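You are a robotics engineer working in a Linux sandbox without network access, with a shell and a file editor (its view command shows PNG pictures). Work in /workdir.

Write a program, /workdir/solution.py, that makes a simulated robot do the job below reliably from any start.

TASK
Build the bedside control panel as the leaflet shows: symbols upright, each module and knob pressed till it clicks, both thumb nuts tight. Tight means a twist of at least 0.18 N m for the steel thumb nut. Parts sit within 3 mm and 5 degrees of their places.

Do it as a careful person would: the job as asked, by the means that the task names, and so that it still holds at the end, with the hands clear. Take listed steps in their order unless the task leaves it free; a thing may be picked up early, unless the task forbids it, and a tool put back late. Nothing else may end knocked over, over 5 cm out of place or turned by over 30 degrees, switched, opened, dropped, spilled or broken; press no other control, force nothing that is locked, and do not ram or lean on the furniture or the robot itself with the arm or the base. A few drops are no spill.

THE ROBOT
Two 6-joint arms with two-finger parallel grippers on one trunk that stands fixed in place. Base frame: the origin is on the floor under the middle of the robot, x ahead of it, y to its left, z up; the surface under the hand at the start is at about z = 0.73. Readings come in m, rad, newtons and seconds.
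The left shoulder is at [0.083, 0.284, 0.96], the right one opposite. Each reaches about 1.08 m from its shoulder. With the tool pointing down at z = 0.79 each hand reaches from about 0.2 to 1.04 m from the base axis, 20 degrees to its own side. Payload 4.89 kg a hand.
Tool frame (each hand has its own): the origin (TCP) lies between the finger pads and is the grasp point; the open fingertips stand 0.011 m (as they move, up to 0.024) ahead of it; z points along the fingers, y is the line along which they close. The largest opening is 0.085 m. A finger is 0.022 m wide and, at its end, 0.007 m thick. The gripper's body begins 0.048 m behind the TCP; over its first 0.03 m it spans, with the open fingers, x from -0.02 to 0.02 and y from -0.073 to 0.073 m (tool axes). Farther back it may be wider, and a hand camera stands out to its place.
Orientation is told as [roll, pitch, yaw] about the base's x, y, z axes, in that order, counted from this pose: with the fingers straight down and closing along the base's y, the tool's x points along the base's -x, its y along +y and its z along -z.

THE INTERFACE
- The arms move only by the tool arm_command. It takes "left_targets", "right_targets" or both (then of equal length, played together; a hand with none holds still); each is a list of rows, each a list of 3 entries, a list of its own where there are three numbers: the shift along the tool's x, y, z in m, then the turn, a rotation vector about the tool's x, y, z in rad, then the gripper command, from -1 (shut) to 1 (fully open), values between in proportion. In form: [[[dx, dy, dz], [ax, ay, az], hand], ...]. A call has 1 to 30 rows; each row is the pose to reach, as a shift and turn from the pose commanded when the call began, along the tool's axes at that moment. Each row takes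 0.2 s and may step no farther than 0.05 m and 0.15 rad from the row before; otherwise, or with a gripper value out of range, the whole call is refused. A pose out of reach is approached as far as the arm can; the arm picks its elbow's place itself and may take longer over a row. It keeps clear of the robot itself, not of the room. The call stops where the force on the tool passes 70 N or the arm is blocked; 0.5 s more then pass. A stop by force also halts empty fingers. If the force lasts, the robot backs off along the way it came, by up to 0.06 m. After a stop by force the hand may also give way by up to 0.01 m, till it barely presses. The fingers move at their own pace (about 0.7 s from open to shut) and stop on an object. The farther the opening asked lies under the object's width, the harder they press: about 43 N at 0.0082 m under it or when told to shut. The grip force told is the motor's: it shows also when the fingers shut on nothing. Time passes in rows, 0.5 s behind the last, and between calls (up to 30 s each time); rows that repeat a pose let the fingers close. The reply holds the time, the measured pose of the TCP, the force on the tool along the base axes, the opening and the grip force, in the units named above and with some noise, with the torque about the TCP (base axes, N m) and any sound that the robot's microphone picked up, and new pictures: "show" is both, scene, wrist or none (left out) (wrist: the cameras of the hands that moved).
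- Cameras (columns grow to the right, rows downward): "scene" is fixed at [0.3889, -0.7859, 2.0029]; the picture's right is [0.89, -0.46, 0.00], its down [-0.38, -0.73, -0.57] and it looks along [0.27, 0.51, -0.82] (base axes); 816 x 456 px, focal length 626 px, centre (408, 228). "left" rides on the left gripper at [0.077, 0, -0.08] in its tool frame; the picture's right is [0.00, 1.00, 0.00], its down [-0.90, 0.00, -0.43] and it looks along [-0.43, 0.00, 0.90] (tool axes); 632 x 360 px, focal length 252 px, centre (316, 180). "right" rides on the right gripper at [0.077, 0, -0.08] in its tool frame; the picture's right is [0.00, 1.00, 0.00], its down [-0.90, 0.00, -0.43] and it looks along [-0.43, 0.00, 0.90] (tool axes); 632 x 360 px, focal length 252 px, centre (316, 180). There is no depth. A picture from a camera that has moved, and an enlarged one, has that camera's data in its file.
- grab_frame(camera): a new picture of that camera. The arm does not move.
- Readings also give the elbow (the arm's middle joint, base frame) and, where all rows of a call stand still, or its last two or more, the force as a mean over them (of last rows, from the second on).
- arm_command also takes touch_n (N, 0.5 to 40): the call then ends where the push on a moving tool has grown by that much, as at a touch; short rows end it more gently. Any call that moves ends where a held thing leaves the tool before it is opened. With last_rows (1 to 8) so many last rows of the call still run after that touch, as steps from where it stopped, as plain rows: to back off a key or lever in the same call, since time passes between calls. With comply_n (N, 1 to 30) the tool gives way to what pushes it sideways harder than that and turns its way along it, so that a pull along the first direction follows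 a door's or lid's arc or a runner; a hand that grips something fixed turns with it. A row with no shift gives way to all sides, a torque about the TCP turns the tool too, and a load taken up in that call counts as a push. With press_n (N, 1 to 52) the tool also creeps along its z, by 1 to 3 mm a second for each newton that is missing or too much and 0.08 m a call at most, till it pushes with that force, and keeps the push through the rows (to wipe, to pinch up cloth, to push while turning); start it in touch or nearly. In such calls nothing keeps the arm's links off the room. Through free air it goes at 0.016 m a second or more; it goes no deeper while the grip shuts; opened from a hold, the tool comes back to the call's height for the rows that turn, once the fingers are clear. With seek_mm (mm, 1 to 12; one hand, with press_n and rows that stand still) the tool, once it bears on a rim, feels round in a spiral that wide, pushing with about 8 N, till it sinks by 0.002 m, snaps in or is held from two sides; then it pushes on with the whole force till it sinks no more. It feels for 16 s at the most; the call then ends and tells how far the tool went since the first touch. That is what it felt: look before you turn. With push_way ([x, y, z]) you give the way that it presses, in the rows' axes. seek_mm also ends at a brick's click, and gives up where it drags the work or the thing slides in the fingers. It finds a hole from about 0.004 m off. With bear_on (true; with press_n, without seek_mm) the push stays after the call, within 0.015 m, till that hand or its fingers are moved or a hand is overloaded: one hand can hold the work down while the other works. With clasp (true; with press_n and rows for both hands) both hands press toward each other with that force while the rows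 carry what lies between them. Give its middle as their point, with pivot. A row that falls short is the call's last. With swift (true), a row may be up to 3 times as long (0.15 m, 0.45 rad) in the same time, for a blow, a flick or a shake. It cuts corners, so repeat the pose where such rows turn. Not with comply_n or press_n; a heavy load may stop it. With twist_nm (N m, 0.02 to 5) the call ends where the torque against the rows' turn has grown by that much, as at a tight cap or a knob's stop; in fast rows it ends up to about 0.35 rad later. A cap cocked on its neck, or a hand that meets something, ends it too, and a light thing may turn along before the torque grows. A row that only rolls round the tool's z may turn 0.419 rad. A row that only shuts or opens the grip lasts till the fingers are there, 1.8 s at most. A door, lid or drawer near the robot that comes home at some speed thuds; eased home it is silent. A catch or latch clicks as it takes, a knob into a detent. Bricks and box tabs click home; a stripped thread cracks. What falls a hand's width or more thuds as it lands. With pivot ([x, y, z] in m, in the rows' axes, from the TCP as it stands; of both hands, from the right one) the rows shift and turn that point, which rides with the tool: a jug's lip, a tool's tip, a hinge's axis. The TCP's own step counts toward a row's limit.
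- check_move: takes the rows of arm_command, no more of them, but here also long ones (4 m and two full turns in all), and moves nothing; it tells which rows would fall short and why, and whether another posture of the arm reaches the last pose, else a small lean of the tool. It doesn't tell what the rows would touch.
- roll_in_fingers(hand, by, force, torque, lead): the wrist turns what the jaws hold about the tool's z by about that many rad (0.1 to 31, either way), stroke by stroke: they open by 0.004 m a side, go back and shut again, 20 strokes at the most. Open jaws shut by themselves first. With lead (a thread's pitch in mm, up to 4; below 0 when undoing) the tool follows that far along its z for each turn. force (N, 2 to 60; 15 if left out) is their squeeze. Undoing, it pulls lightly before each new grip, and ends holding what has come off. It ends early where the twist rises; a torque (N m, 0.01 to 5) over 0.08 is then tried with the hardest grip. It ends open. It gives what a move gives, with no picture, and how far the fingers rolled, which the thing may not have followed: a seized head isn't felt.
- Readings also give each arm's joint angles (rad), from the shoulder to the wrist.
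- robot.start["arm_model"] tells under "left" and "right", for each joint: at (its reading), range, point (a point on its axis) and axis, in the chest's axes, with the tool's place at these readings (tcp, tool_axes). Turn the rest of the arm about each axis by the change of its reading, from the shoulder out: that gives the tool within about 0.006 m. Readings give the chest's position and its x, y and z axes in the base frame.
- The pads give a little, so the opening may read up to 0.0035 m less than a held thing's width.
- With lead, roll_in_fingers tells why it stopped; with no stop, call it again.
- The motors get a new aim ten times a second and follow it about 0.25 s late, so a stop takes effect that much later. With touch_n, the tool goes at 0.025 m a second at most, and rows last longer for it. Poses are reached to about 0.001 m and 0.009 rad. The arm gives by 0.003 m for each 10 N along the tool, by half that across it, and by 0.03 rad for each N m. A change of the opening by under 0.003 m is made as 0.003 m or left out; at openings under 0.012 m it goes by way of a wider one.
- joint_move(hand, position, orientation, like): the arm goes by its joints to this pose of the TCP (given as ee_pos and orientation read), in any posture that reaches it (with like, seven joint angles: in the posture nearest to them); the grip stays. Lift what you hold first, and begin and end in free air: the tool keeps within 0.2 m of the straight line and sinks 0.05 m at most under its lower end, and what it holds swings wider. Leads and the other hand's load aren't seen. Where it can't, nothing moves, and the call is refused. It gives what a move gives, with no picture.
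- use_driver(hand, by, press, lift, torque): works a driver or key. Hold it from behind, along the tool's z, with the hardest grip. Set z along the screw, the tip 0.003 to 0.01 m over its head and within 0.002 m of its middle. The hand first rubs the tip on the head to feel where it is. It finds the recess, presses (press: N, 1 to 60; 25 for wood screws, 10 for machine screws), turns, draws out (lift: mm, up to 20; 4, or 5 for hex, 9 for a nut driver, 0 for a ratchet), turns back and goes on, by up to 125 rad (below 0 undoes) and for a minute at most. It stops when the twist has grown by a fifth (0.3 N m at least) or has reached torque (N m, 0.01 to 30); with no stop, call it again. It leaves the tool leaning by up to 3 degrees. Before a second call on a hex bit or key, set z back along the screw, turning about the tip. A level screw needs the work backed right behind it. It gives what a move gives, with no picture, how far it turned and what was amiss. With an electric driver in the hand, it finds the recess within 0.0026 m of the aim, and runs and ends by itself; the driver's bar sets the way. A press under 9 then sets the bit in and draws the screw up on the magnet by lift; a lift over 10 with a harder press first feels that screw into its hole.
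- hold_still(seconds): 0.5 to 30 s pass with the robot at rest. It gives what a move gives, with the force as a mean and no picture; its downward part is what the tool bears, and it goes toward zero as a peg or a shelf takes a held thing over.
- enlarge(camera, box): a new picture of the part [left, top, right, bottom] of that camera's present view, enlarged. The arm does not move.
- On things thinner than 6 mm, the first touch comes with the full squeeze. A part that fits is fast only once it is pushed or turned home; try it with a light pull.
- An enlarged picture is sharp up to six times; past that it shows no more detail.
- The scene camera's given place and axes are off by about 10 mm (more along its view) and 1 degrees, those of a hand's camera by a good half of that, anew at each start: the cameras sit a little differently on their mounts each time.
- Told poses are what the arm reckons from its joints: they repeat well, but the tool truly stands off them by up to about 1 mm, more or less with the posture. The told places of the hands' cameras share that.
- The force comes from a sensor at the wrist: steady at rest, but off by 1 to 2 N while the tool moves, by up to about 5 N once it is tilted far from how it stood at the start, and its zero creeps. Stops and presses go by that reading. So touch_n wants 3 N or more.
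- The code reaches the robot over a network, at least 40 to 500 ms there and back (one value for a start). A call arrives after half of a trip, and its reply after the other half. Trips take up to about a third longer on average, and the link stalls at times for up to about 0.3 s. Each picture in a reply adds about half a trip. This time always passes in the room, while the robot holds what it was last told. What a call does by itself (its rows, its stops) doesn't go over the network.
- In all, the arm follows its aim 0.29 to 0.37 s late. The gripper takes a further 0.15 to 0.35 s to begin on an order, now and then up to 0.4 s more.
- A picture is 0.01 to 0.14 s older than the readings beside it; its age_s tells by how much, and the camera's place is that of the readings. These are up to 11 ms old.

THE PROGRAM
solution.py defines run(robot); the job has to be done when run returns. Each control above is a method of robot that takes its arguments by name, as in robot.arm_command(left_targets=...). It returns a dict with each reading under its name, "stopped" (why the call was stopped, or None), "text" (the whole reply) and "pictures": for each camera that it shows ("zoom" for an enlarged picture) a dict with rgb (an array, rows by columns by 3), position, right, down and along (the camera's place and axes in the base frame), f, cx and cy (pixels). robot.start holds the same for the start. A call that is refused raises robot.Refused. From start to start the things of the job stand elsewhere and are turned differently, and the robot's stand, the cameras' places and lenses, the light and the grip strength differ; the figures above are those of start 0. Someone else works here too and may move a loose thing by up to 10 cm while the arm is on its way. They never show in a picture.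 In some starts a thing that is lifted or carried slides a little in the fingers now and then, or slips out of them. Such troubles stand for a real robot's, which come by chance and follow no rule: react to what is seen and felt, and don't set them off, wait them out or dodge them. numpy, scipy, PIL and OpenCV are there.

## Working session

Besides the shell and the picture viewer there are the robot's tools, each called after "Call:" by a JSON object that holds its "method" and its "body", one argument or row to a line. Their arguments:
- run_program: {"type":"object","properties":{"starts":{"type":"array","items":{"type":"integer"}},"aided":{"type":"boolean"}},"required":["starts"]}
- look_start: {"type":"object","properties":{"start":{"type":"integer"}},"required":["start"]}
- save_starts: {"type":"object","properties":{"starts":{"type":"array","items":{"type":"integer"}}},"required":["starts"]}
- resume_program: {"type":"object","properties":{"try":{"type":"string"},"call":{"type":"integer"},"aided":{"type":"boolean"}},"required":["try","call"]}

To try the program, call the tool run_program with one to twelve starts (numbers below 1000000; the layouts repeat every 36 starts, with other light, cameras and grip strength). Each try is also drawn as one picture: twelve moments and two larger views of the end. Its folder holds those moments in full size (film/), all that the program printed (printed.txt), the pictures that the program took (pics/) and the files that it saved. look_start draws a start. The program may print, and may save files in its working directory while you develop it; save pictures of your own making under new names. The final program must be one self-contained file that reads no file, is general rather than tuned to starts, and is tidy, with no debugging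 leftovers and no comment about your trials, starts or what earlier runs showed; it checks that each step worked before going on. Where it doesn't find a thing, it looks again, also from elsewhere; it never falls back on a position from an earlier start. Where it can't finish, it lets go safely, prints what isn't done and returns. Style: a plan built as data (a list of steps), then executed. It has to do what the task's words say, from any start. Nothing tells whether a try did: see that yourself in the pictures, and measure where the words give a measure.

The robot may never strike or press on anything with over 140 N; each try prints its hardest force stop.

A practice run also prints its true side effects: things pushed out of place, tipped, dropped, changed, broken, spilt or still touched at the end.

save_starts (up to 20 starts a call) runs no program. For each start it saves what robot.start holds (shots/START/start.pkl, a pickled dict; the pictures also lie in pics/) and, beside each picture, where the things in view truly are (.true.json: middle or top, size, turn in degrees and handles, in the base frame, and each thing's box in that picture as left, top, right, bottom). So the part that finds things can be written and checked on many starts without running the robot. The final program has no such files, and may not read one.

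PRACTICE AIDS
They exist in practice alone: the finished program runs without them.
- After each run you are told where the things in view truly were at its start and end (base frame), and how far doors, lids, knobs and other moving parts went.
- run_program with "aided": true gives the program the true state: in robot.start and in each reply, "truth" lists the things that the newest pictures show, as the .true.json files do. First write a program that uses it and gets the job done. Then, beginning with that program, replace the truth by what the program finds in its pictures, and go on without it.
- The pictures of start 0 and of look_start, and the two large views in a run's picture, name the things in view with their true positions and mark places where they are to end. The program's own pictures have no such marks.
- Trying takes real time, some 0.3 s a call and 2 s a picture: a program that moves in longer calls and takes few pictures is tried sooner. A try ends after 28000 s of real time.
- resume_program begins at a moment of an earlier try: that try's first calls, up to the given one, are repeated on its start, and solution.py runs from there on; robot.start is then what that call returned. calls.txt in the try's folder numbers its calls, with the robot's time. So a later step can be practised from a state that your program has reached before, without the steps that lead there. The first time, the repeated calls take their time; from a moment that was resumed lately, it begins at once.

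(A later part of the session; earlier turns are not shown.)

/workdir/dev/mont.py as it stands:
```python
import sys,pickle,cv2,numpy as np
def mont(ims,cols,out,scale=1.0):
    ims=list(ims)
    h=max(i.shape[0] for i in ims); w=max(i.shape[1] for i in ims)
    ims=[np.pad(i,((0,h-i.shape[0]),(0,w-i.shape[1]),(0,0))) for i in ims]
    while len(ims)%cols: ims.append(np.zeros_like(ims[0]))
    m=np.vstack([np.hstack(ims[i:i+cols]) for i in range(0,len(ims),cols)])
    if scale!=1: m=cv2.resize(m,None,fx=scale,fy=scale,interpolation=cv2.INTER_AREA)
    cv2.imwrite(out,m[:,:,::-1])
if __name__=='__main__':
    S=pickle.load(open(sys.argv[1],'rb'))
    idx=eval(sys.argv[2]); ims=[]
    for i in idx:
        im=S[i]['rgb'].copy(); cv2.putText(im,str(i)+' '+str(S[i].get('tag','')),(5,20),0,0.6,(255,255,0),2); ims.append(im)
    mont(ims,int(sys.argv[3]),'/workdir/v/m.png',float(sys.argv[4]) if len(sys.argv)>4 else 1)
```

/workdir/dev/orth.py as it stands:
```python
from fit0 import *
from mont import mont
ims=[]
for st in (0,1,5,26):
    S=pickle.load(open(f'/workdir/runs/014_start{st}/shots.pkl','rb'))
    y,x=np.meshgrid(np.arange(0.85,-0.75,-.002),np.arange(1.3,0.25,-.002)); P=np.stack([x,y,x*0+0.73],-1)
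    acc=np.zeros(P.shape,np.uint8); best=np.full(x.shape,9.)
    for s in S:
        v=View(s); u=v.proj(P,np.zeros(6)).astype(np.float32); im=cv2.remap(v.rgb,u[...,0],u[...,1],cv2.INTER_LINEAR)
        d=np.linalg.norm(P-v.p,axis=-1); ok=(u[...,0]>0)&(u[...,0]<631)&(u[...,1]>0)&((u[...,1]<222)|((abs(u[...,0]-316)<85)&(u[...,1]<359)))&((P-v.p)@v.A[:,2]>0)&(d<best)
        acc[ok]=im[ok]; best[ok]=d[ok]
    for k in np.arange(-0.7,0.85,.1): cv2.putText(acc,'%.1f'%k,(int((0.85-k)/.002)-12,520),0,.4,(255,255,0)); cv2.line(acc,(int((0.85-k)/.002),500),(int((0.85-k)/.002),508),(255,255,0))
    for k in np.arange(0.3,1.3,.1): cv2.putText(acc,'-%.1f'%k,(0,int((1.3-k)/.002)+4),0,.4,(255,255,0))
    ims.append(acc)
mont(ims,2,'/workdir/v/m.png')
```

View /workdir/v/m.png

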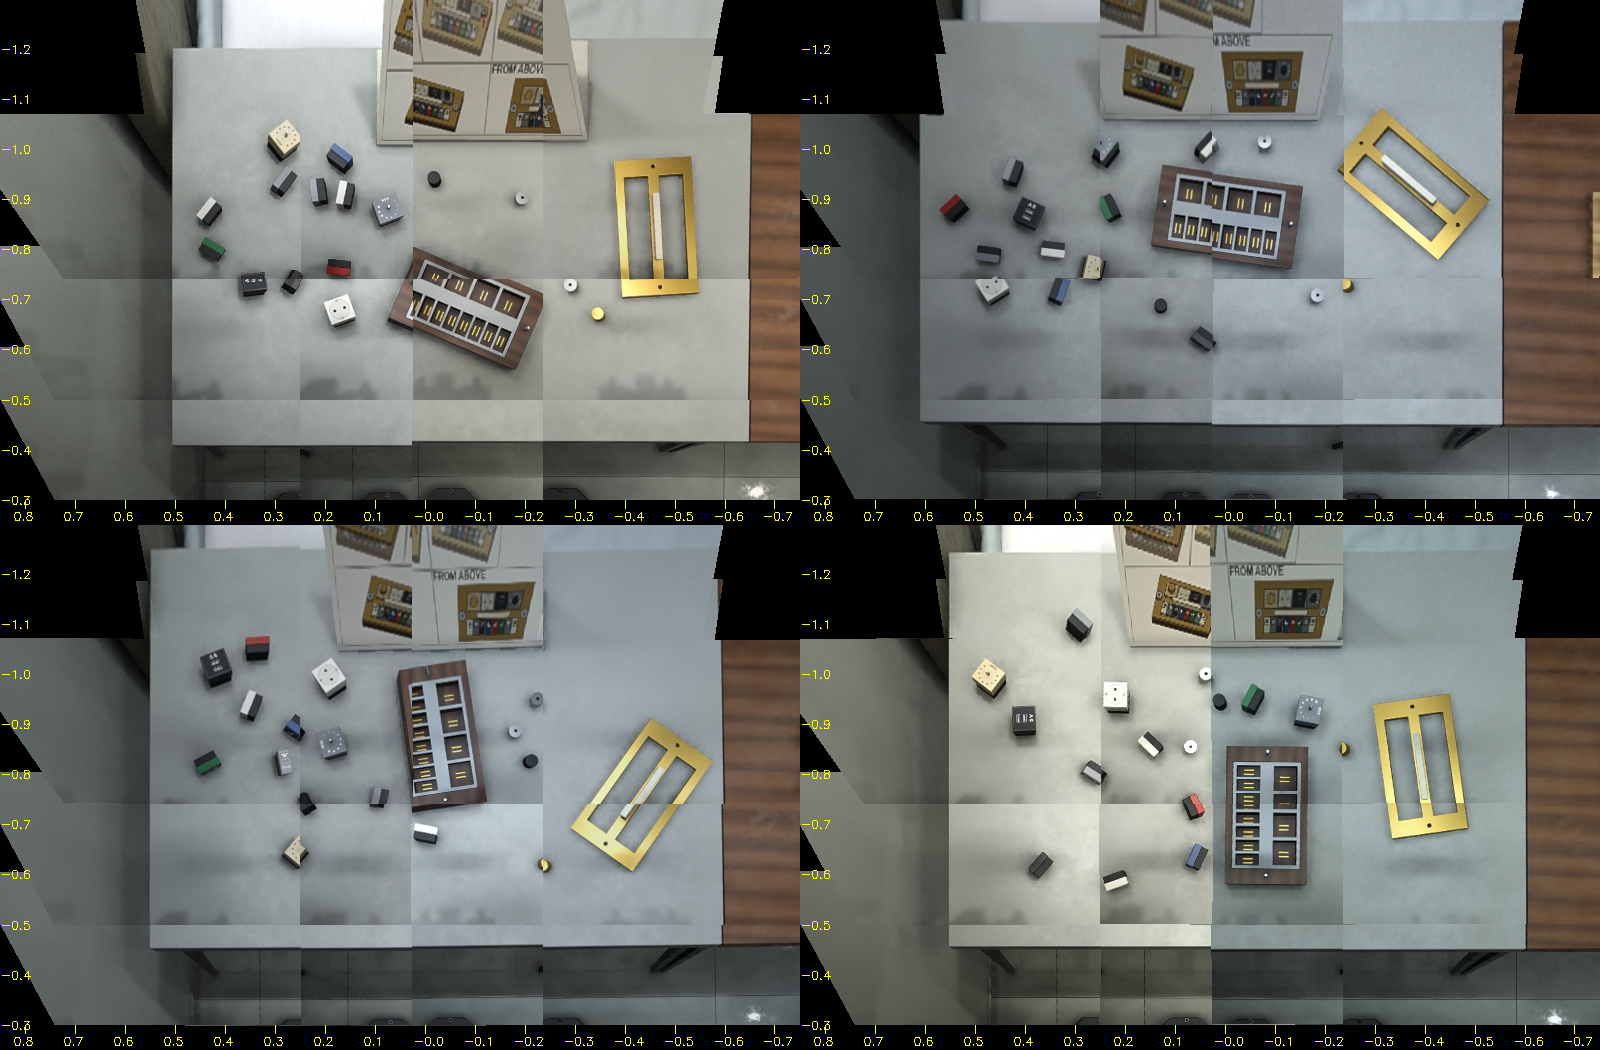

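View /workdir/start0/pics/000_scene.png

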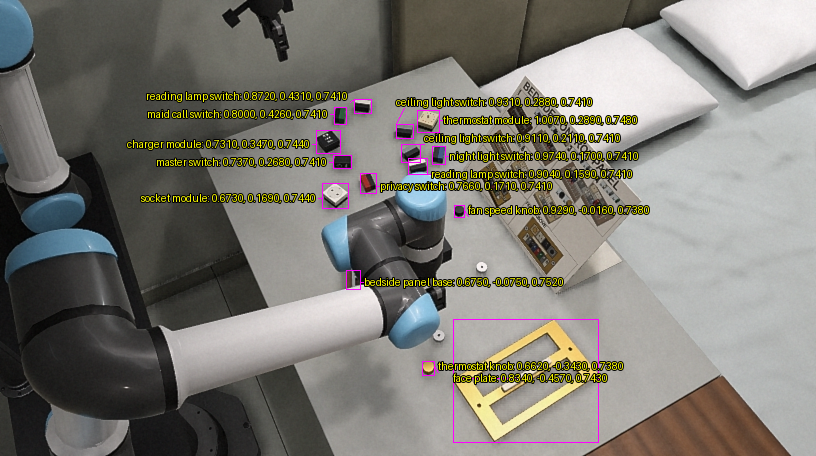

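Call:
{"method": "run_program", "body": {
  "starts": [38,40,43,44,49,50,53,54,57,59,65,68]
}}

```text
start 38: the program ran to its end; ended at 17 s after 6 calls; force stops 0; side effects: none; picture: runs/015_start38/film.png
truly, at the start (base frame, m): bedside panel base middle [0.605, -0.001, 0.752], turned 8.0 degrees; face plate middle [0.871, -0.474, 0.743], turned 128.0 degrees; reading lamp switch middle [0.67, 0.309, 0.741], turned -83.0 degrees; ceiling light switch middle [0.858, 0.247, 0.741], turned 121.0 degrees; master switch middle [0.774, 0.22, 0.741], turned 178.0 degrees; night light switch middle [0.87, 0.331, 0.741], turned -42.0 degrees; privacy switch middle [0.643, 0.127, 0.741], turned 104.0 degrees; maid call switch middle [0.749, -0.168, 0.741], turned 132.0 degrees; ceiling light switch middle [0.804, 0.025, 0.741], turned -178.0 degrees; reading lamp switch middle [0.717, 0.251, 0.741], turned 81.0 degrees; thermostat module middle [0.885, 0.093, 0.748], turned -133.0 degrees; thermostat knob middle [0.641, -0.299, 0.738], turned 146.0 degrees; socket module middle [0.899, -0.038, 0.744], turned 69.0 degrees; charger module middle [0.561, 0.157, 0.744], turned -12.0 degrees; fan speed module middle [0.648, -0.174, 0.748], turned -103.0 degrees; fan speed knob middle [0.88, -0.108, 0.738], turned 79.0 degrees
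truly, at the end (base frame, m): bedside panel base middle [0.605, -0.001, 0.752], turned 8.0 degrees; face plate middle [0.871, -0.474, 0.743], turned 128.0 degrees; reading lamp switch middle [0.67, 0.309, 0.741], turned -83.0 degrees; ceiling light switch middle [0.858, 0.247, 0.741], turned 121.0 degrees; master switch middle [0.774, 0.22, 0.741], turned 178.0 degrees; night light switch middle [0.87, 0.331, 0.741], turned -42.0 degrees; privacy switch middle [0.643, 0.127, 0.741], turned 104.0 degrees; maid call switch middle [0.749, -0.168, 0.741], turned 132.0 degrees; ceiling light switch middle [0.804, 0.025, 0.741], turned -178.0 degrees; reading lamp switch middle [0.717, 0.251, 0.741], turned 81.0 degrees; thermostat module middle [0.885, 0.093, 0.748], turned -133.0 degrees; thermostat knob middle [0.641, -0.299, 0.738], turned 146.0 degrees; socket module middle [0.899, -0.038, 0.744], turned 69.0 degrees; charger module middle [0.561, 0.157, 0.744], turned -12.0 degrees; fan speed module middle [0.648, -0.174, 0.748], turned -103.0 degrees; fan speed knob middle [0.88, -0.108, 0.738], turned 79.0 degrees

start 40: the program ran to its end; ended at 15 s after 6 calls; force stops 0; side effects: none; picture: runs/015_start40/film.png
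truly, at the start (base frame, m): bedside panel base middle [0.565, -0.102, 0.752], turned -166.0 degrees; face plate middle [0.692, -0.415, 0.743], turned 122.0 degrees; reading lamp switch middle [0.64, 0.3, 0.741], turned -10.0 degrees; ceiling light switch middle [0.842, 0.064, 0.741], turned 139.0 degrees; master switch middle [0.799, 0.323, 0.741], turned -176.0 degrees; night light switch middle [0.803, 0.232, 0.741], turned -102.0 degrees; privacy switch middle [0.981, 0.237, 0.741], turned 27.0 degrees; maid call switch middle [0.688, 0.111, 0.741], turned 180.0 degrees; ceiling light switch middle [0.634, 0.182, 0.741], turned -22.0 degrees; reading lamp switch middle [0.706, 0.22, 0.741], turned 43.0 degrees; thermostat module middle [0.611, 0.38, 0.748], turned -35.0 degrees; thermostat knob middle [0.849, -0.1, 0.738], turned 11.0 degrees; socket module middle [0.774, 0.138, 0.744], turned -88.0 degrees; charger module middle [0.734, 0.366, 0.744], turned -17.0 degrees; fan speed module middle [0.767, -0.089, 0.748], turned -143.0 degrees; fan speed knob middle [0.786, -0.156, 0.738], turned 63.0 degrees
truly, at the end (base frame, m): bedside panel base middle [0.565, -0.102, 0.752], turned -166.0 degrees; face plate middle [0.692, -0.415, 0.743], turned 122.0 degrees; reading lamp switch middle [0.64, 0.3, 0.741], turned -10.0 degrees; ceiling light switch middle [0.842, 0.064, 0.741], turned 139.0 degrees; master switch middle [0.799, 0.323, 0.741], turned -176.0 degrees; night light switch middle [0.803, 0.232, 0.741], turned -102.0 degrees; privacy switch middle [0.981, 0.237, 0.741], turned 27.0 degrees; maid call switch middle [0.688, 0.111, 0.741], turned 180.0 degrees; ceiling light switch middle [0.634, 0.182, 0.741], turned -22.0 degrees; reading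 lamp switch middle [0.706, 0.22, 0.741], turned 43.0 degrees; thermostat knob middle [0.849, -0.1, 0.738], turned 11.0 degrees; socket module middle [0.774, 0.138, 0.744], turned -88.0 degrees; charger module middle [0.734, 0.366, 0.744], turned -17.0 degrees; fan speed module middle [0.767, -0.089, 0.748], turned -143.0 degrees; fan speed knob middle [0.786, -0.156, 0.738], turned 63.0 degrees; steel thumb nut middle [0.847, -0.008, 0.737], turned 85.0 degrees

start 43: the program ran to its end; ended at 19 s after 6 calls; force stops 0; side effects: none; picture: runs/015_start43/film.png
truly, at the start (base frame, m): bedside panel base middle [0.659, -0.102, 0.752], turned 126.0 degrees; face plate middle [0.734, -0.452, 0.743], turned -171.0 degrees; reading lamp switch middle [0.931, 0.414, 0.741], turned -38.0 degrees; ceiling light switch middle [0.727, 0.309, 0.741], turned -59.0 degrees; master switch middle [0.741, 0.377, 0.741], turned 92.0 degrees; night light switch middle [0.802, 0.156, 0.741], turned -163.0 degrees; privacy switch middle [0.929, 0.046, 0.741], turned -146.0 degrees; maid call switch middle [0.925, -0.041, 0.741], turned 169.0 degrees; ceiling light switch middle [0.653, 0.191, 0.741], turned -100.0 degrees; reading lamp switch middle [0.854, 0.274, 0.741], turned -4.0 degrees; thermostat module middle [1.017, 0.289, 0.748], turned 4.0 degrees; thermostat knob middle [0.843, -0.088, 0.738], turned -165.0 degrees; socket module middle [0.891, 0.137, 0.744], turned 44.0 degrees; charger module middle [0.92, 0.221, 0.744], turned -147.0 degrees; fan speed module middle [0.849, 0.052, 0.748], turned 1.0 degrees; fan speed knob middle [0.877, -0.267, 0.738], turned 73.0 degrees
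truly, at the end (base frame, m): bedside panel base middle [0.659, -0.102, 0.752], turned 126.0 degrees; face plate middle [0.734, -0.452, 0.743], turned -171.0 degrees; reading lamp switch middle [0.931, 0.414, 0.741], turned -38.0 degrees; ceiling light switch middle [0.727, 0.309, 0.741], turned -59.0 degrees; master switch middle [0.741, 0.377, 0.741], turned 92.0 degrees; night light switch middle [0.802, 0.156, 0.741], turned -163.0 degrees; privacy switch middle [0.929, 0.046, 0.741], turned -146.0 degrees; maid call switch middle [0.925, -0.041, 0.741], turned 169.0 degrees; ceiling light switch middle [0.653, 0.191, 0.741], turned -100.0 degrees; reading lamp switch middle [0.854, 0.274, 0.741], turned -4.0 degrees; thermostat module middle [1.017, 0.289, 0.748], turned 4.0 degrees; thermostat knob middle [0.843, -0.088, 0.738], turned -165.0 degrees; socket module middle [0.891, 0.137, 0.744], turned 44.0 degrees; charger module middle [0.92, 0.221, 0.744], turned -147.0 degrees; fan speed module middle [0.849, 0.052, 0.748], turned 1.0 degrees; fan speed knob middle [0.877, -0.267, 0.738], turned 73.0 degrees

start 44: the program ran to its end; ended at 15 s after 6 calls; force stops 0; side effects: none; picture: runs/015_start44/film.png
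truly, at the start (base frame, m): bedside panel base middle [0.624, 0.02, 0.752], turned 3.0 degrees; face plate middle [0.837, -0.441, 0.743], turned -29.0 degrees; reading lamp switch middle [0.812, 0.393, 0.741], turned -72.0 degrees; ceiling light switch middle [0.719, -0.229, 0.741], turned -103.0 degrees; master switch middle [0.839, 0.059, 0.741], turned -109.0 degrees; night light switch middle [0.899, -0.131, 0.741], turned 52.0 degrees; privacy switch middle [0.928, 0.242, 0.741], turned -156.0 degrees; maid call switch middle [0.828, 0.229, 0.741], turned 101.0 degrees; ceiling light switch middle [0.725, 0.371, 0.741], turned 24.0 degrees; reading lamp switch middle [0.612, 0.337, 0.741], turned 22.0 degrees; thermostat module middle [0.745, 0.214, 0.748], turned -68.0 degrees; thermostat knob middle [0.937, -0.066, 0.738], turned 33.0 degrees; socket module middle [0.934, 0.159, 0.744], turned -126.0 degrees; charger module middle [0.8, 0.316, 0.744], turned 154.0 degrees; fan speed module middle [0.808, -0.145, 0.748], turned -115.0 degrees; fan speed knob middle [0.947, -0.199, 0.738], turned 98.0 degrees
truly, at the end (base frame, m): bedside panel base middle [0.624, 0.02, 0.752], turned 3.0 degrees; face plate middle [0.837, -0.441, 0.743], turned -29.0 degrees; reading lamp switch middle [0.812, 0.393, 0.741], turned -72.0 degrees; ceiling light switch middle [0.719, -0.229, 0.741], turned -103.0 degrees; master switch middle [0.839, 0.059, 0.741], turned -109.0 degrees; night light switch middle [0.899, -0.131, 0.741], turned 52.0 degrees; privacy switch middle [0.928, 0.242, 0.741], turned -156.0 degrees; maid call switch middle [0.828, 0.229, 0.741], turned 101.0 degrees; ceiling light switch middle [0.725, 0.371, 0.741], turned 24.0 degrees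; reading lamp switch middle [0.612, 0.337, 0.741], turned 22.0 degrees; thermostat module middle [0.745, 0.214, 0.748], turned -68.0 degrees; thermostat knob middle [0.937, -0.066, 0.738], turned 33.0 degrees; socket module middle [0.934, 0.159, 0.744], turned -126.0 degrees; charger module middle [0.8, 0.316, 0.744], turned 154.0 degrees; fan speed module middle [0.808, -0.145, 0.748], turned -115.0 degrees; fan speed knob middle [0.947, -0.199, 0.738], turned 98.0 degrees

start 49: the program ran to its end; ended at 17 s after 6 calls; force stops 0; side effects: none; picture: runs/015_start49/film.png
truly, at the start (base frame, m): bedside panel base middle [0.629, -0.081, 0.752], turned -49.0 degrees; face plate middle [0.522, -0.429, 0.743], turned -172.0 degrees; reading lamp switch middle [0.627, 0.127, 0.741], turned -159.0 degrees; ceiling light switch middle [0.696, 0.205, 0.741], turned 156.0 degrees; master switch middle [0.556, 0.252, 0.741], turned -169.0 degrees; night light switch middle [0.558, 0.337, 0.741], turned -11.0 degrees; privacy switch middle [0.545, 0.13, 0.741], turned 138.0 degrees; maid call switch middle [0.642, 0.323, 0.741], turned -46.0 degrees; ceiling light switch middle [0.635, 0.219, 0.741], turned -19.0 degrees; reading lamp switch middle [0.475, 0.273, 0.741], turned 28.0 degrees; thermostat module middle [0.677, 0.429, 0.748], turned -167.0 degrees; thermostat knob middle [0.453, -0.208, 0.738], turned -76.0 degrees; socket module middle [0.842, 0.184, 0.744], turned 4.0 degrees; charger module middle [0.815, 0.283, 0.744], turned 154.0 degrees; fan speed module middle [0.732, 0.138, 0.748], turned -176.0 degrees; fan speed knob middle [0.378, -0.193, 0.738], turned -45.0 degrees
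truly, at the end (base frame, m): bedside panel base middle [0.629, -0.081, 0.752], turned -49.0 degrees; face plate middle [0.522, -0.429, 0.743], turned -172.0 degrees; reading lamp switch middle [0.627, 0.127, 0.741], turned -159.0 degrees; ceiling light switch middle [0.696, 0.205, 0.741], turned 156.0 degrees; master switch middle [0.556, 0.252, 0.741], turned -169.0 degrees; night light switch middle [0.558, 0.337, 0.741], turned -11.0 degrees; privacy switch middle [0.545, 0.13, 0.741], turned 138.0 degrees; maid call switch middle [0.642, 0.323, 0.741], turned -46.0 degrees; ceiling light switch middle [0.635, 0.219, 0.741], turned -19.0 degrees; reading lamp switch middle [0.475, 0.273, 0.741], turned 28.0 degrees; thermostat module middle [0.677, 0.429, 0.748], turned -167.0 degrees; thermostat knob middle [0.453, -0.208, 0.738], turned -76.0 degrees; socket module middle [0.842, 0.184, 0.744], turned 4.0 degrees; charger module middle [0.815, 0.283, 0.744], turned 154.0 degrees; fan speed module middle [0.732, 0.138, 0.748], turned -176.0 degrees; fan speed knob middle [0.378, -0.193, 0.738], turned -45.0 degrees

start 50: the program ran to its end; ended at 14 s after 6 calls; force stops 0; side effects: none; picture: runs/015_start50/film.png
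truly, at the start (base frame, m): bedside panel base middle [0.534, -0.025, 0.752], turned 173.0 degrees; face plate middle [0.577, -0.404, 0.743], turned -115.0 degrees; reading lamp switch middle [0.704, 0.192, 0.741], turned -37.0 degrees; ceiling light switch middle [0.611, 0.14, 0.741], turned 119.0 degrees; master switch middle [0.74, 0.112, 0.741], turned -135.0 degrees; night light switch middle [0.534, 0.168, 0.741], turned 81.0 degrees; privacy switch middle [0.607, -0.201, 0.741], turned -127.0 degrees; maid call switch middle [0.425, 0.17, 0.741], turned -4.0 degrees; ceiling light switch middle [0.483, 0.109, 0.741], turned 164.0 degrees; reading lamp switch middle [0.458, 0.392, 0.741], turned 175.0 degrees; thermostat module middle [0.351, 0.202, 0.748], turned -54.0 degrees; thermostat knob middle [0.417, -0.149, 0.738], turned 68.0 degrees; socket module middle [0.734, 0.374, 0.744], turned 53.0 degrees; charger module middle [0.629, 0.263, 0.744], turned -58.0 degrees; fan speed module middle [0.758, 0.019, 0.748], turned 114.0 degrees; fan speed knob middle [0.72, -0.135, 0.738], turned -159.0 degrees
truly, at the end (base frame, m): bedside panel base middle [0.534, -0.025, 0.752], turned 173.0 degrees; face plate middle [0.577, -0.404, 0.743], turned -115.0 degrees; reading lamp switch middle [0.704, 0.192, 0.741], turned -37.0 degrees; ceiling light switch middle [0.611, 0.14, 0.741], turned 119.0 degrees; master switch middle [0.74, 0.112, 0.741], turned -135.0 degrees; night light switch middle [0.534, 0.168, 0.741], turned 81.0 degrees; privacy switch middle [0.607, -0.201, 0.741], turned -127.0 degrees; maid call switch middle [0.425, 0.17, 0.741], turned -4.0 degrees; ceiling light switch middle [0.483, 0.109, 0.741], turned 164.0 degrees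; thermostat knob middle [0.417, -0.149, 0.738], turned 68.0 degrees; socket module middle [0.734, 0.374, 0.744], turned 53.0 degrees; charger module middle [0.629, 0.263, 0.744], turned -58.0 degrees; fan speed module middle [0.758, 0.019, 0.748], turned 114.0 degrees; fan speed knob middle [0.72, -0.135, 0.738], turned -159.0 degrees; steel thumb nut middle [0.727, -0.052, 0.737], turned -139.0 degrees; steel thumb nut middle [0.533, -0.206, 0.737], turned 34.0 degrees

start 53: the program ran to its end; ended at 15 s after 6 calls; force stops 0; side effects: none; picture: runs/015_start53/film.png
truly, at the start (base frame, m): bedside panel base middle [0.732, -0.068, 0.752], turned -90.0 degrees; face plate middle [0.782, -0.43, 0.743], turned -132.0 degrees; reading lamp switch middle [0.783, 0.268, 0.741], turned 178.0 degrees; ceiling light switch middle [0.79, 0.183, 0.741], turned -128.0 degrees; master switch middle [0.881, 0.274, 0.741], turned -77.0 degrees; night light switch middle [0.584, 0.084, 0.741], turned -116.0 degrees; privacy switch middle [0.802, 0.124, 0.744], turned -75.0 degrees; maid call switch middle [0.741, 0.447, 0.741], turned 42.0 degrees; ceiling light switch middle [0.864, 0.199, 0.741], turned 138.0 degrees; reading lamp switch middle [0.563, 0.348, 0.741], turned -77.0 degrees; thermostat module middle [0.974, 0.251, 0.748], turned -67.0 degrees; thermostat knob middle [0.857, -0.162, 0.738], turned 59.0 degrees; socket module middle [0.849, 0.04, 0.744], turned 177.0 degrees; charger module middle [0.626, 0.243, 0.744], turned 133.0 degrees; fan speed module middle [0.89, -0.075, 0.748], turned -2.0 degrees; fan speed knob middle [0.587, 0.023, 0.738], turned -131.0 degrees
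truly, at the end (base frame, m): bedside panel base middle [0.732, -0.068, 0.752], turned -90.0 degrees; face plate middle [0.782, -0.43, 0.743], turned -132.0 degrees; reading lamp switch middle [0.783, 0.268, 0.741], turned 178.0 degrees; ceiling light switch middle [0.79, 0.183, 0.741], turned -128.0 degrees; master switch middle [0.881, 0.274, 0.741], turned -77.0 degrees; night light switch middle [0.584, 0.084, 0.741], turned -116.0 degrees; privacy switch middle [0.802, 0.124, 0.744], turned -75.0 degrees; maid call switch middle [0.741, 0.447, 0.741], turned 42.0 degrees; ceiling light switch middle [0.864, 0.199, 0.741], turned 138.0 degrees; reading lamp switch middle [0.563, 0.348, 0.741], turned -77.0 degrees; thermostat module middle [0.974, 0.251, 0.748], turned -67.0 degrees; thermostat knob middle [0.857, -0.162, 0.738], turned 59.0 degrees; socket module middle [0.849, 0.04, 0.744], turned 177.0 degrees; charger module middle [0.626, 0.243, 0.744], turned 133.0 degrees; fan speed module middle [0.89, -0.075, 0.748], turned -2.0 degrees; fan speed knob middle [0.587, 0.023, 0.738], turned -131.0 degrees

start 54: the program ran to its end; ended at 19 s after 6 calls; force stops 0; side effects: none; picture: runs/015_start54/film.png
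truly, at the start (base frame, m): bedside panel base middle [0.563, -0.084, 0.752], turned -90.0 degrees; face plate middle [0.697, -0.465, 0.743], turned 157.0 degrees; reading lamp switch middle [0.437, 0.255, 0.741], turned -66.0 degrees; ceiling light switch middle [0.371, 0.087, 0.741], turned 172.0 degrees; master switch middle [0.63, 0.406, 0.741], turned 16.0 degrees; night light switch middle [0.501, 0.291, 0.741], turned -12.0 degrees; privacy switch middle [0.734, 0.157, 0.741], turned 33.0 degrees; maid call switch middle [0.515, 0.199, 0.741], turned -110.0 degrees; ceiling light switch middle [0.432, 0.049, 0.741], turned 25.0 degrees; reading lamp switch middle [0.499, 0.098, 0.741], turned -56.0 degrees; thermostat module middle [0.711, 0.35, 0.748], turned -114.0 degrees; thermostat knob middle [0.709, -0.019, 0.738], turned -125.0 degrees; socket module middle [0.788, 0.24, 0.744], turned 38.0 degrees; charger module middle [0.658, 0.156, 0.744], turned 100.0 degrees; fan speed module middle [0.71, 0.084, 0.748], turned 14.0 degrees; fan speed knob middle [0.56, -0.277, 0.738], turned -17.0 degrees
truly, at the end (base frame, m): bedside panel base middle [0.563, -0.084, 0.752], turned -90.0 degrees; face plate middle [0.697, -0.465, 0.743], turned 157.0 degrees; ceiling light switch middle [0.371, 0.087, 0.741], turned 172.0 degrees; master switch middle [0.63, 0.406, 0.741], turned 16.0 degrees; night light switch middle [0.501, 0.291, 0.741], turned -12.0 degrees; privacy switch middle [0.734, 0.157, 0.741], turned 33.0 degrees; maid call switch middle [0.515, 0.199, 0.741], turned -110.0 degrees; ceiling light switch middle [0.432, 0.049, 0.741], turned 25.0 degrees; reading lamp switch middle [0.499, 0.098, 0.741], turned -56.0 degrees; thermostat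 module middle [0.711, 0.35, 0.748], turned -114.0 degrees; thermostat knob middle [0.709, -0.019, 0.738], turned -125.0 degrees; socket module middle [0.788, 0.24, 0.744], turned 38.0 degrees; charger module middle [0.658, 0.156, 0.744], turned 100.0 degrees; fan speed module middle [0.71, 0.084, 0.748], turned 14.0 degrees; fan speed knob middle [0.56, -0.277, 0.738], turned -17.0 degrees; steel thumb nut middle [0.713, -0.084, 0.737], turned -79.0 degrees

start 57: the program ran to its end; ended at 15 s after 6 calls; force stops 0; side effects: none; picture: runs/015_start57/film.png
truly, at the start (base frame, m): bedside panel base middle [0.534, -0.058, 0.752], turned 6.0 degrees; face plate middle [0.664, -0.469, 0.743], turned -29.0 degrees; reading lamp switch middle [0.442, 0.072, 0.741], turned -77.0 degrees; ceiling light switch middle [0.52, 0.224, 0.741], turned 81.0 degrees; master switch middle [0.818, 0.244, 0.741], turned -129.0 degrees; night light switch middle [0.703, 0.082, 0.741], turned 96.0 degrees; privacy switch middle [0.764, -0.104, 0.741], turned -147.0 degrees; maid call switch middle [0.409, 0.124, 0.741], turned -87.0 degrees; ceiling light switch middle [0.416, 0.261, 0.741], turned -65.0 degrees; reading lamp switch middle [0.71, 0.326, 0.741], turned 34.0 degrees; thermostat module middle [0.523, 0.129, 0.748], turned 48.0 degrees; thermostat knob middle [0.59, -0.237, 0.738], turned -149.0 degrees; socket module middle [0.676, 0.195, 0.744], turned -94.0 degrees; charger module middle [0.621, 0.274, 0.744], turned -22.0 degrees; fan speed module middle [0.749, -0.005, 0.748], turned 102.0 degrees; fan speed knob middle [0.742, -0.172, 0.738], turned 2.0 degrees
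truly, at the end (base frame, m): bedside panel base middle [0.534, -0.058, 0.752], turned 6.0 degrees; face plate middle [0.664, -0.469, 0.743], turned -29.0 degrees; reading lamp switch middle [0.442, 0.072, 0.741], turned -77.0 degrees; ceiling light switch middle [0.52, 0.224, 0.741], turned 81.0 degrees; master switch middle [0.818, 0.244, 0.741], turned -129.0 degrees; night light switch middle [0.703, 0.082, 0.741], turned 96.0 degrees; privacy switch middle [0.764, -0.104, 0.741], turned -147.0 degrees; maid call switch middle [0.409, 0.124, 0.741], turned -87.0 degrees; reading lamp switch middle [0.71, 0.326, 0.741], turned 34.0 degrees; thermostat module middle [0.523, 0.129, 0.748], turned 48.0 degrees; thermostat knob middle [0.59, -0.237, 0.738], turned -149.0 degrees; socket module middle [0.676, 0.195, 0.744], turned -94.0 degrees; charger module middle [0.621, 0.274, 0.744], turned -22.0 degrees; fan speed module middle [0.749, -0.005, 0.748], turned 102.0 degrees; fan speed knob middle [0.742, -0.172, 0.738], turned 2.0 degrees; steel thumb nut middle [0.523, -0.25, 0.737], turned -19.0 degrees

start 59: the program ran to its end; ended at 16 s after 6 calls; force stops 0; side effects: none; picture: runs/015_start59/film.png
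truly, at the start (base frame, m): bedside panel base middle [0.679, 0.017, 0.752], turned 96.0 degrees; face plate middle [0.669, -0.391, 0.743], turned 19.0 degrees; reading lamp switch middle [0.653, 0.396, 0.741], turned 116.0 degrees; ceiling light switch middle [0.59, 0.246, 0.741], turned -171.0 degrees; master switch middle [0.715, 0.243, 0.741], turned -179.0 degrees; night light switch middle [0.505, 0.424, 0.741], turned 164.0 degrees; privacy switch middle [0.851, 0.111, 0.741], turned 51.0 degrees; maid call switch middle [0.462, 0.253, 0.741], turned 87.0 degrees; ceiling light switch middle [0.794, 0.2, 0.741], turned 105.0 degrees; reading lamp switch middle [0.651, 0.205, 0.741], turned -168.0 degrees; thermostat module middle [0.942, 0.29, 0.748], turned -98.0 degrees; thermostat knob middle [0.485, -0.146, 0.738], turned 74.0 degrees; socket module middle [0.885, 0.421, 0.744], turned 56.0 degrees; charger module middle [0.753, 0.361, 0.744], turned 38.0 degrees; fan speed module middle [0.843, -0.058, 0.748], turned 139.0 degrees; fan speed knob middle [0.519, 0.035, 0.738], turned -30.0 degrees
truly, at the end (base frame, m): bedside panel base middle [0.679, 0.017, 0.752], turned 96.0 degrees; face plate middle [0.669, -0.391, 0.743], turned 19.0 degrees; reading lamp switch middle [0.653, 0.396, 0.741], turned 116.0 degrees; ceiling light switch middle [0.59, 0.246, 0.741], turned -171.0 degrees; master switch middle [0.715, 0.243, 0.741], turned -179.0 degrees; night light switch middle [0.505, 0.424, 0.741], turned 164.0 degrees; privacy switch middle [0.851, 0.111, 0.741], turned 51.0 degrees; maid call switch middle [0.462, 0.253, 0.741], turned 87.0 degrees; ceiling light switch middle [0.794, 0.2, 0.741], turned 105.0 degrees; reading lamp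 switch middle [0.651, 0.205, 0.741], turned -168.0 degrees; thermostat module middle [0.942, 0.29, 0.748], turned -98.0 degrees; thermostat knob middle [0.485, -0.146, 0.738], turned 74.0 degrees; socket module middle [0.885, 0.421, 0.744], turned 56.0 degrees; charger module middle [0.753, 0.361, 0.744], turned 38.0 degrees; fan speed module middle [0.843, -0.058, 0.748], turned 139.0 degrees; fan speed knob middle [0.519, 0.035, 0.738], turned -30.0 degrees

start 65: the program ran to its end; ended at 17 s after 6 calls; force stops 0; side effects: none; picture: runs/015_start65/film.png
truly, at the start (base frame, m): bedside panel base middle [0.571, 0.004, 0.752], turned -57.0 degrees; face plate middle [0.903, -0.344, 0.743], turned -166.0 degrees; reading lamp switch middle [0.739, 0.405, 0.741], turned 22.0 degrees; ceiling light switch middle [0.843, 0.131, 0.741], turned 77.0 degrees; master switch middle [0.88, 0.39, 0.741], turned -86.0 degrees; night light switch middle [0.712, 0.513, 0.741], turned 77.0 degrees; privacy switch middle [0.622, 0.5, 0.741], turned -86.0 degrees; maid call switch middle [0.673, 0.246, 0.741], turned -130.0 degrees; ceiling light switch middle [0.957, 0.472, 0.741], turned 60.0 degrees; reading lamp switch middle [0.604, 0.391, 0.741], turned -32.0 degrees; thermostat module middle [0.781, 0.252, 0.748], turned 96.0 degrees; thermostat knob middle [0.772, -0.05, 0.738], turned -113.0 degrees; socket module middle [0.868, 0.25, 0.744], turned -48.0 degrees; charger module middle [1.051, 0.407, 0.744], turned 15.0 degrees; fan speed module middle [1.014, 0.321, 0.748], turned -100.0 degrees; fan speed knob middle [0.881, -0.034, 0.738], turned 162.0 degrees
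truly, at the end (base frame, m): bedside panel base middle [0.571, 0.004, 0.752], turned -57.0 degrees; face plate middle [0.903, -0.344, 0.743], turned -166.0 degrees; reading lamp switch middle [0.739, 0.405, 0.741], turned 22.0 degrees; ceiling light switch middle [0.843, 0.131, 0.741], turned 77.0 degrees; master switch middle [0.88, 0.39, 0.741], turned -86.0 degrees; maid call switch middle [0.673, 0.246, 0.741], turned -130.0 degrees; ceiling light switch middle [0.957, 0.472, 0.741], turned 60.0 degrees; thermostat module middle [0.781, 0.252, 0.748], turned 96.0 degrees; thermostat knob middle [0.772, -0.05, 0.738], turned -113.0 degrees; socket module middle [0.868, 0.25, 0.744], turned -48.0 degrees; charger module middle [1.051, 0.407, 0.744], turned 15.0 degrees; fan speed module middle [1.014, 0.321, 0.748], turned -100.0 degrees; fan speed knob middle [0.881, -0.034, 0.738], turned 162.0 degrees; steel thumb nut middle [0.824, -0.092, 0.737], turned 97.0 degrees; steel thumb nut middle [0.592, -0.205, 0.737], turned -19.0 degrees; bedside control panel leaflet middle [1.05, 0.033, 0.863], turned -89.0 degrees

start 68: the program ran to its end; ended at 15 s after 6 calls; force stops 0; side effects: none; picture: runs/015_start68/film.png
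truly, at the start (base frame, m): bedside panel base middle [0.781, -0.121, 0.752], turned -4.0 degrees; face plate middle [0.617, -0.468, 0.743], turned -55.0 degrees; reading lamp switch middle [0.826, 0.022, 0.741], turned -20.0 degrees; ceiling light switch middle [0.804, 0.172, 0.741], turned -150.0 degrees; master switch middle [0.724, 0.132, 0.741], turned -43.0 degrees; night light switch middle [0.609, 0.057, 0.741], turned 48.0 degrees; privacy switch middle [0.837, 0.089, 0.741], turned -81.0 degrees; maid call switch middle [0.89, 0.245, 0.741], turned -46.0 degrees; ceiling light switch middle [0.564, 0.154, 0.741], turned 56.0 degrees; reading lamp switch middle [0.861, 0.364, 0.741], turned -122.0 degrees; thermostat module middle [0.786, 0.291, 0.748], turned 148.0 degrees; thermostat knob middle [0.823, -0.297, 0.738], turned 12.0 degrees; socket module middle [0.701, 0.208, 0.744], turned -154.0 degrees; charger module middle [0.538, 0.019, 0.744], turned -160.0 degrees; fan speed module middle [0.71, 0.023, 0.748], turned 115.0 degrees; fan speed knob middle [0.886, -0.344, 0.738], turned -85.0 degrees
truly, at the end (base frame, m): bedside panel base middle [0.781, -0.121, 0.752], turned -4.0 degrees; face plate middle [0.617, -0.468, 0.743], turned -55.0 degrees; reading lamp switch middle [0.826, 0.022, 0.741], turned -20.0 degrees; ceiling light switch middle [0.804, 0.172, 0.741], turned -150.0 degrees; master switch middle [0.724, 0.132, 0.741], turned -43.0 degrees; night light switch middle [0.609, 0.057, 0.741], turned 48.0 degrees; privacy switch middle [0.837, 0.089, 0.741], turned -81.0 degrees; maid call switch middle [0.89, 0.245, 0.741], turned -46.0 degrees; ceiling light switch middle [0.564, 0.154, 0.741], turned 56.0 degrees;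 reading lamp switch middle [0.861, 0.364, 0.741], turned -122.0 degrees; thermostat module middle [0.786, 0.291, 0.748], turned 148.0 degrees; thermostat knob middle [0.823, -0.297, 0.738], turned 12.0 degrees; socket module middle [0.701, 0.208, 0.744], turned -154.0 degrees; charger module middle [0.538, 0.019, 0.744], turned -160.0 degrees; fan speed module middle [0.71, 0.023, 0.748], turned 115.0 degrees; fan speed knob middle [0.886, -0.344, 0.738], turned -85.0 degrees
```

```bash
cd /workdir; for r in 010 011 013; do echo == $r; sed -n '/^def run/,$p' runs/${r}_start22/solution.py | cut -c1-200; done; cut -c1-330 runs/013_start22/printed.txt | head -30
```

```text
== 010
def run(robot):
    b=Bot(robot); h='left'
    b.move('right',[0.5,-0.5,1.05],R0)
    def go(p,R,**k):
        b.move(h,p,R,**k); return b.move(h,p,R)
    R=Rz(np.radians(23))@R0; c=np.array([0.726,0.301,0.758-0.011+tip(.044)])
    go(c+[0,0,.05],R,g=G(.06)); go(c,R)
    say('grip',b.move(h,g=-1,hold=5),h)
    say('lift',go(c+[0,0,.06],R),h)
    R=Rz(-1.570)@R0; c=np.array([0.7155+0.0015,0.0083,c[2]+0.011])
    go(c+[0,0,.05],R); go(c+[0,0,.018],R); b.snap(h,zbox((316,220),2))
    say('seek',b.move(h,hold=3,press_n=22,seek_mm=4),h)
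    say('open',b.move(h,g=G(.05),hold=3),h); go(c+[0,0,.08],R); b.snap(h,zbox((316,180),2))
    b.move('left',[0.5,0.5,1.05],R0)
    h='right'
    R=Rz(-0.5863)@R0; c=np.array([0.7333,-0.4719,0.7656])
    go(c+[0,0,.06],R,g=G(.03)); go(c,R); b.snap(h)
    say('grip',b.move(h,g=-1,hold=5)); say('lift',go(c+[0,0,.08],R)); b.snap(h)
    R=Rz(-1.569)@R0; c=np.array([0.6816,-0.0678,0.7656+0.025])
    go(c+[0,0,.06],R); say('hover',go(c+[0,0,.026],R)); b.snap(h); b.snap('scene',zbox(proj(robot.start['pictures']['scene'],c),5))
    say('touch',b.move(h,c-[0,0,.003],R,step=0.002,touch_n=8)); print(c)
    say('press',b.move(h,hold=8,press_n=20))
    say('open',b.move(h,g=G(.03),hold=3)); go(c+[0,0,.12],R); b.snap(h)
    R=R0; c=np.array([0.5583,-0.1284,0.7385+tip(.025)])
    go(c+[0,0,.06],R,g=G(.04)); go(c,R)
    say('grip',b.move(h,g=-1,hold=5)); say('lift',go(c+[0,0,.08],R)); b.snap(h,zbox((316,240),3))
    c=np.array([0.6816,-0.1878,c[2]+0.045])
    go(c+[0,0,.04],R); go(c+[0,0,.005],R);  b.snap(h,zbox((316,220),3))
    say('touch',b.move(h,c-[0,0,.012],R,step=0.001,touch_n=4)); print(c)
    say('press',b.move(h,hold=8,press_n=6))
    for i in range(5):
        r=b.upd(robot.roll_in_fingers(hand=h,by=20,lead=1.0,torque=0.25)); say('roll',r); b.g[h]=G(r[h+'_width']); b.snap(h,zbox((316,220),3))
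        if r['stopped']: break
    p,R=b.pose(h); go(p+[0,0,.06],R,g=G(.04)); b.snap(h,zbox((316,180),3))
    R=R0; c=np.array([0.6583,-0.2938,0.736+tip(.025)])
    go(c+[0,0,.08],R,g=G(.04)); go(c,R)
    say('grip',b.move(h,g=-1,hold=5)); say('lift',go(c+[0,0,.08],R)); b.snap(h,zbox((316,240),3))
    c=np.array([0.7157,0.0085,c[2]+0.049])
    go(c+[0,0,.04],R); go(c+[0,0,.005],R);  b.snap(h,zbox((316,220),3))
    say('touch',b.move(h,c-[0,0,.012],R,step=0.001,touch_n=4)); print(c)
    for i in range(3): say('press',b.move(h,hold=8,press_n=7+7*i))
    p,R=b.pose(h); b.move(h,g=G(.04),hold=3); go(p+[0,0,.06],R); b.snap(h,zbox((316,180),2))
    b.save()
== 011
def run(robot):
    b=Bot(robot); h='right'
    def go(p,R,**k):
        b.move(h,p,R,**k); return b.move(h,p,R)
    print(robot.start['text'])
    b.upd(robot.hold_still(seconds=0.5))
    R=R0; c=np.array([0.5583,-0.1284,0.731+tip(.025)])
    go(c+[0,0,.06],R,g=G(.04)); go(c,R)
    say('grip',b.move(h,g=-1,hold=5)); say('lift',go(c+[0,0,.08],R)); b.snap(h,zbox((316,240),3))
    c=np.array([0.6814,-0.1876,c[2]+0.045])
    go(c+[0,0,.04],R); go(c+[0,0,.005],R);  b.snap(h,zbox((316,220),3))
    say('touch',b.move(h,c-[0,0,.012],R,step=0.001,touch_n=4)); print(c)
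    say('press',b.move(h,hold=8,press_n=5))
    for i in range(7):
        r=b.upd(robot.roll_in_fingers(hand=h,by=(7 if i==0 else 14),lead=1.0,torque=0.25)); say('roll',r); b.g[h]=G(r[h+'_width']); print(r['right_orientation'],r['right_joint angles']); s=b.snap(h,zb
        if r['stopped'] or 'twist' in r['text']: break
        p,R=b.pose(h); go([c[0],c[1],0.7705+tip(.025)],R)
    say('grip',b.move(h,g=-1,hold=6))
    for k in range(3):
        p,R=b.pose(h); say('twist',b.move(h,p,Rz(-0.3)@R,rstep=0.02,twist_nm=0.12)); print(b.st['right_orientation']); say('hold',b.upd(robot.hold_still(seconds=0.5)))
    b.move(h,g=G(.04),hold=4)
    p,R=b.pose(h); go(p+[0,0,.06],R,g=G(.04)); b.snap(h,zbox((316,180),3))
    b.save()
== 013
def run(robot):
    b=Bot(robot); h='right'
    b.upd(robot.hold_still(seconds=0.5))
    def sh(t,r): print(t,r['right_orientation'][2],r['right_torque'],r['right_ft_force'],r['right_width'],r.get('heard'),r['stopped'])
    b.snap(h,zbox((316,215),6))
    sh('grip',b.move(h,g=-1,hold=4))
    for k in range(14):
        b.snap(h,zbox((316,215),6))
        r=b.upd(robot.arm_command(right_targets=[[[0,0,0],[0,0,0.05],-1],[[0,0,0],[0,0,0.1],-1]])); sh(k,r)
        if abs(r['right_torque'][2])>0.9: break
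    b.snap(h,zbox((316,215),6))
    sh('open',b.move(h,g=G(.04),hold=2))
    b.snap(h,zbox((316,215),6))
    b.save()
grip 0.482 [-0.21, -0.14, -0.09] [-1.8, 0.5, 0.9] 0.0248 None None
0 0.391 [-0.07, -0.1, 0.18] [-0.5, 0.3, 0.0] 0.0241 None None
1 0.295 [-0.09, -0.06, 0.31] [0.7, 0.4, 0.1] 0.0241 None None
2 0.201 [0.09, -0.07, 0.37] [-0.8, -0.2, 0.8] 0.0241 None None
3 0.105 [-0.06, -0.02, 0.49] [1.0, 0.4, -0.5] 0.0245 None None
4 0.003 [0.07, -0.19, 0.54] [-1.5, -0.5, 0.2] 0.0245 None None
5 -0.094 [-0.11, 0.01, 0.53] [0.3, -0.4, 0.3] 0.0248 None None
6 -0.197 [0.09, -0.1, 0.43] [-1.2, -0.7, 0.9] 0.0252 None None
7 -0.298 [-0.04, 0.02, 0.35] [-0.4, -0.4, 0.6] 0.0255 None None
8 -0.401 [0.02, -0.09, 0.29] [-0.9, -0.5, 0.6] 0.0259 None None
9 -0.509 [0.06, -0.17, 0.22] [-0.9, -0.3, -0.4] 0.0255 None None
10 -0.613 [-0.06, -0.14, 0.11] [-0.7, 0.4, 0.2] 0.0255 None None
11 -0.714 [0.03, -0.16, 0.01] [-1.0, -0.2, 0.0] 0.0248 None None
12 -0.805 [0.08, -0.2, 0.22] [-0.4, 0.2, -0.5] 0.0241 None None
13 -0.895 [-0.12, 0.01, 0.55] [0.0, 1.0, -0.6] 0.0248 None None
open -0.913 [-0.07, -0.03, 0.0] [-0.1, 0.5, 0.0] 0.0409 None None
```

```bash
cd /workdir; sed -i "s/for st in (0,1,5,26):/for st in (38,40,43,44,49,50,53,54,57,59,65,68):/; s#runs/014_start#runs/015_start#; s/mont(ims,2,'\/workdir\/v\/m.png')/mont(ims,3,'\/workdir\/v\/m.png',0.8)/" dev/orth.py; python3 dev/orth.py
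```

```text
(no output)
```

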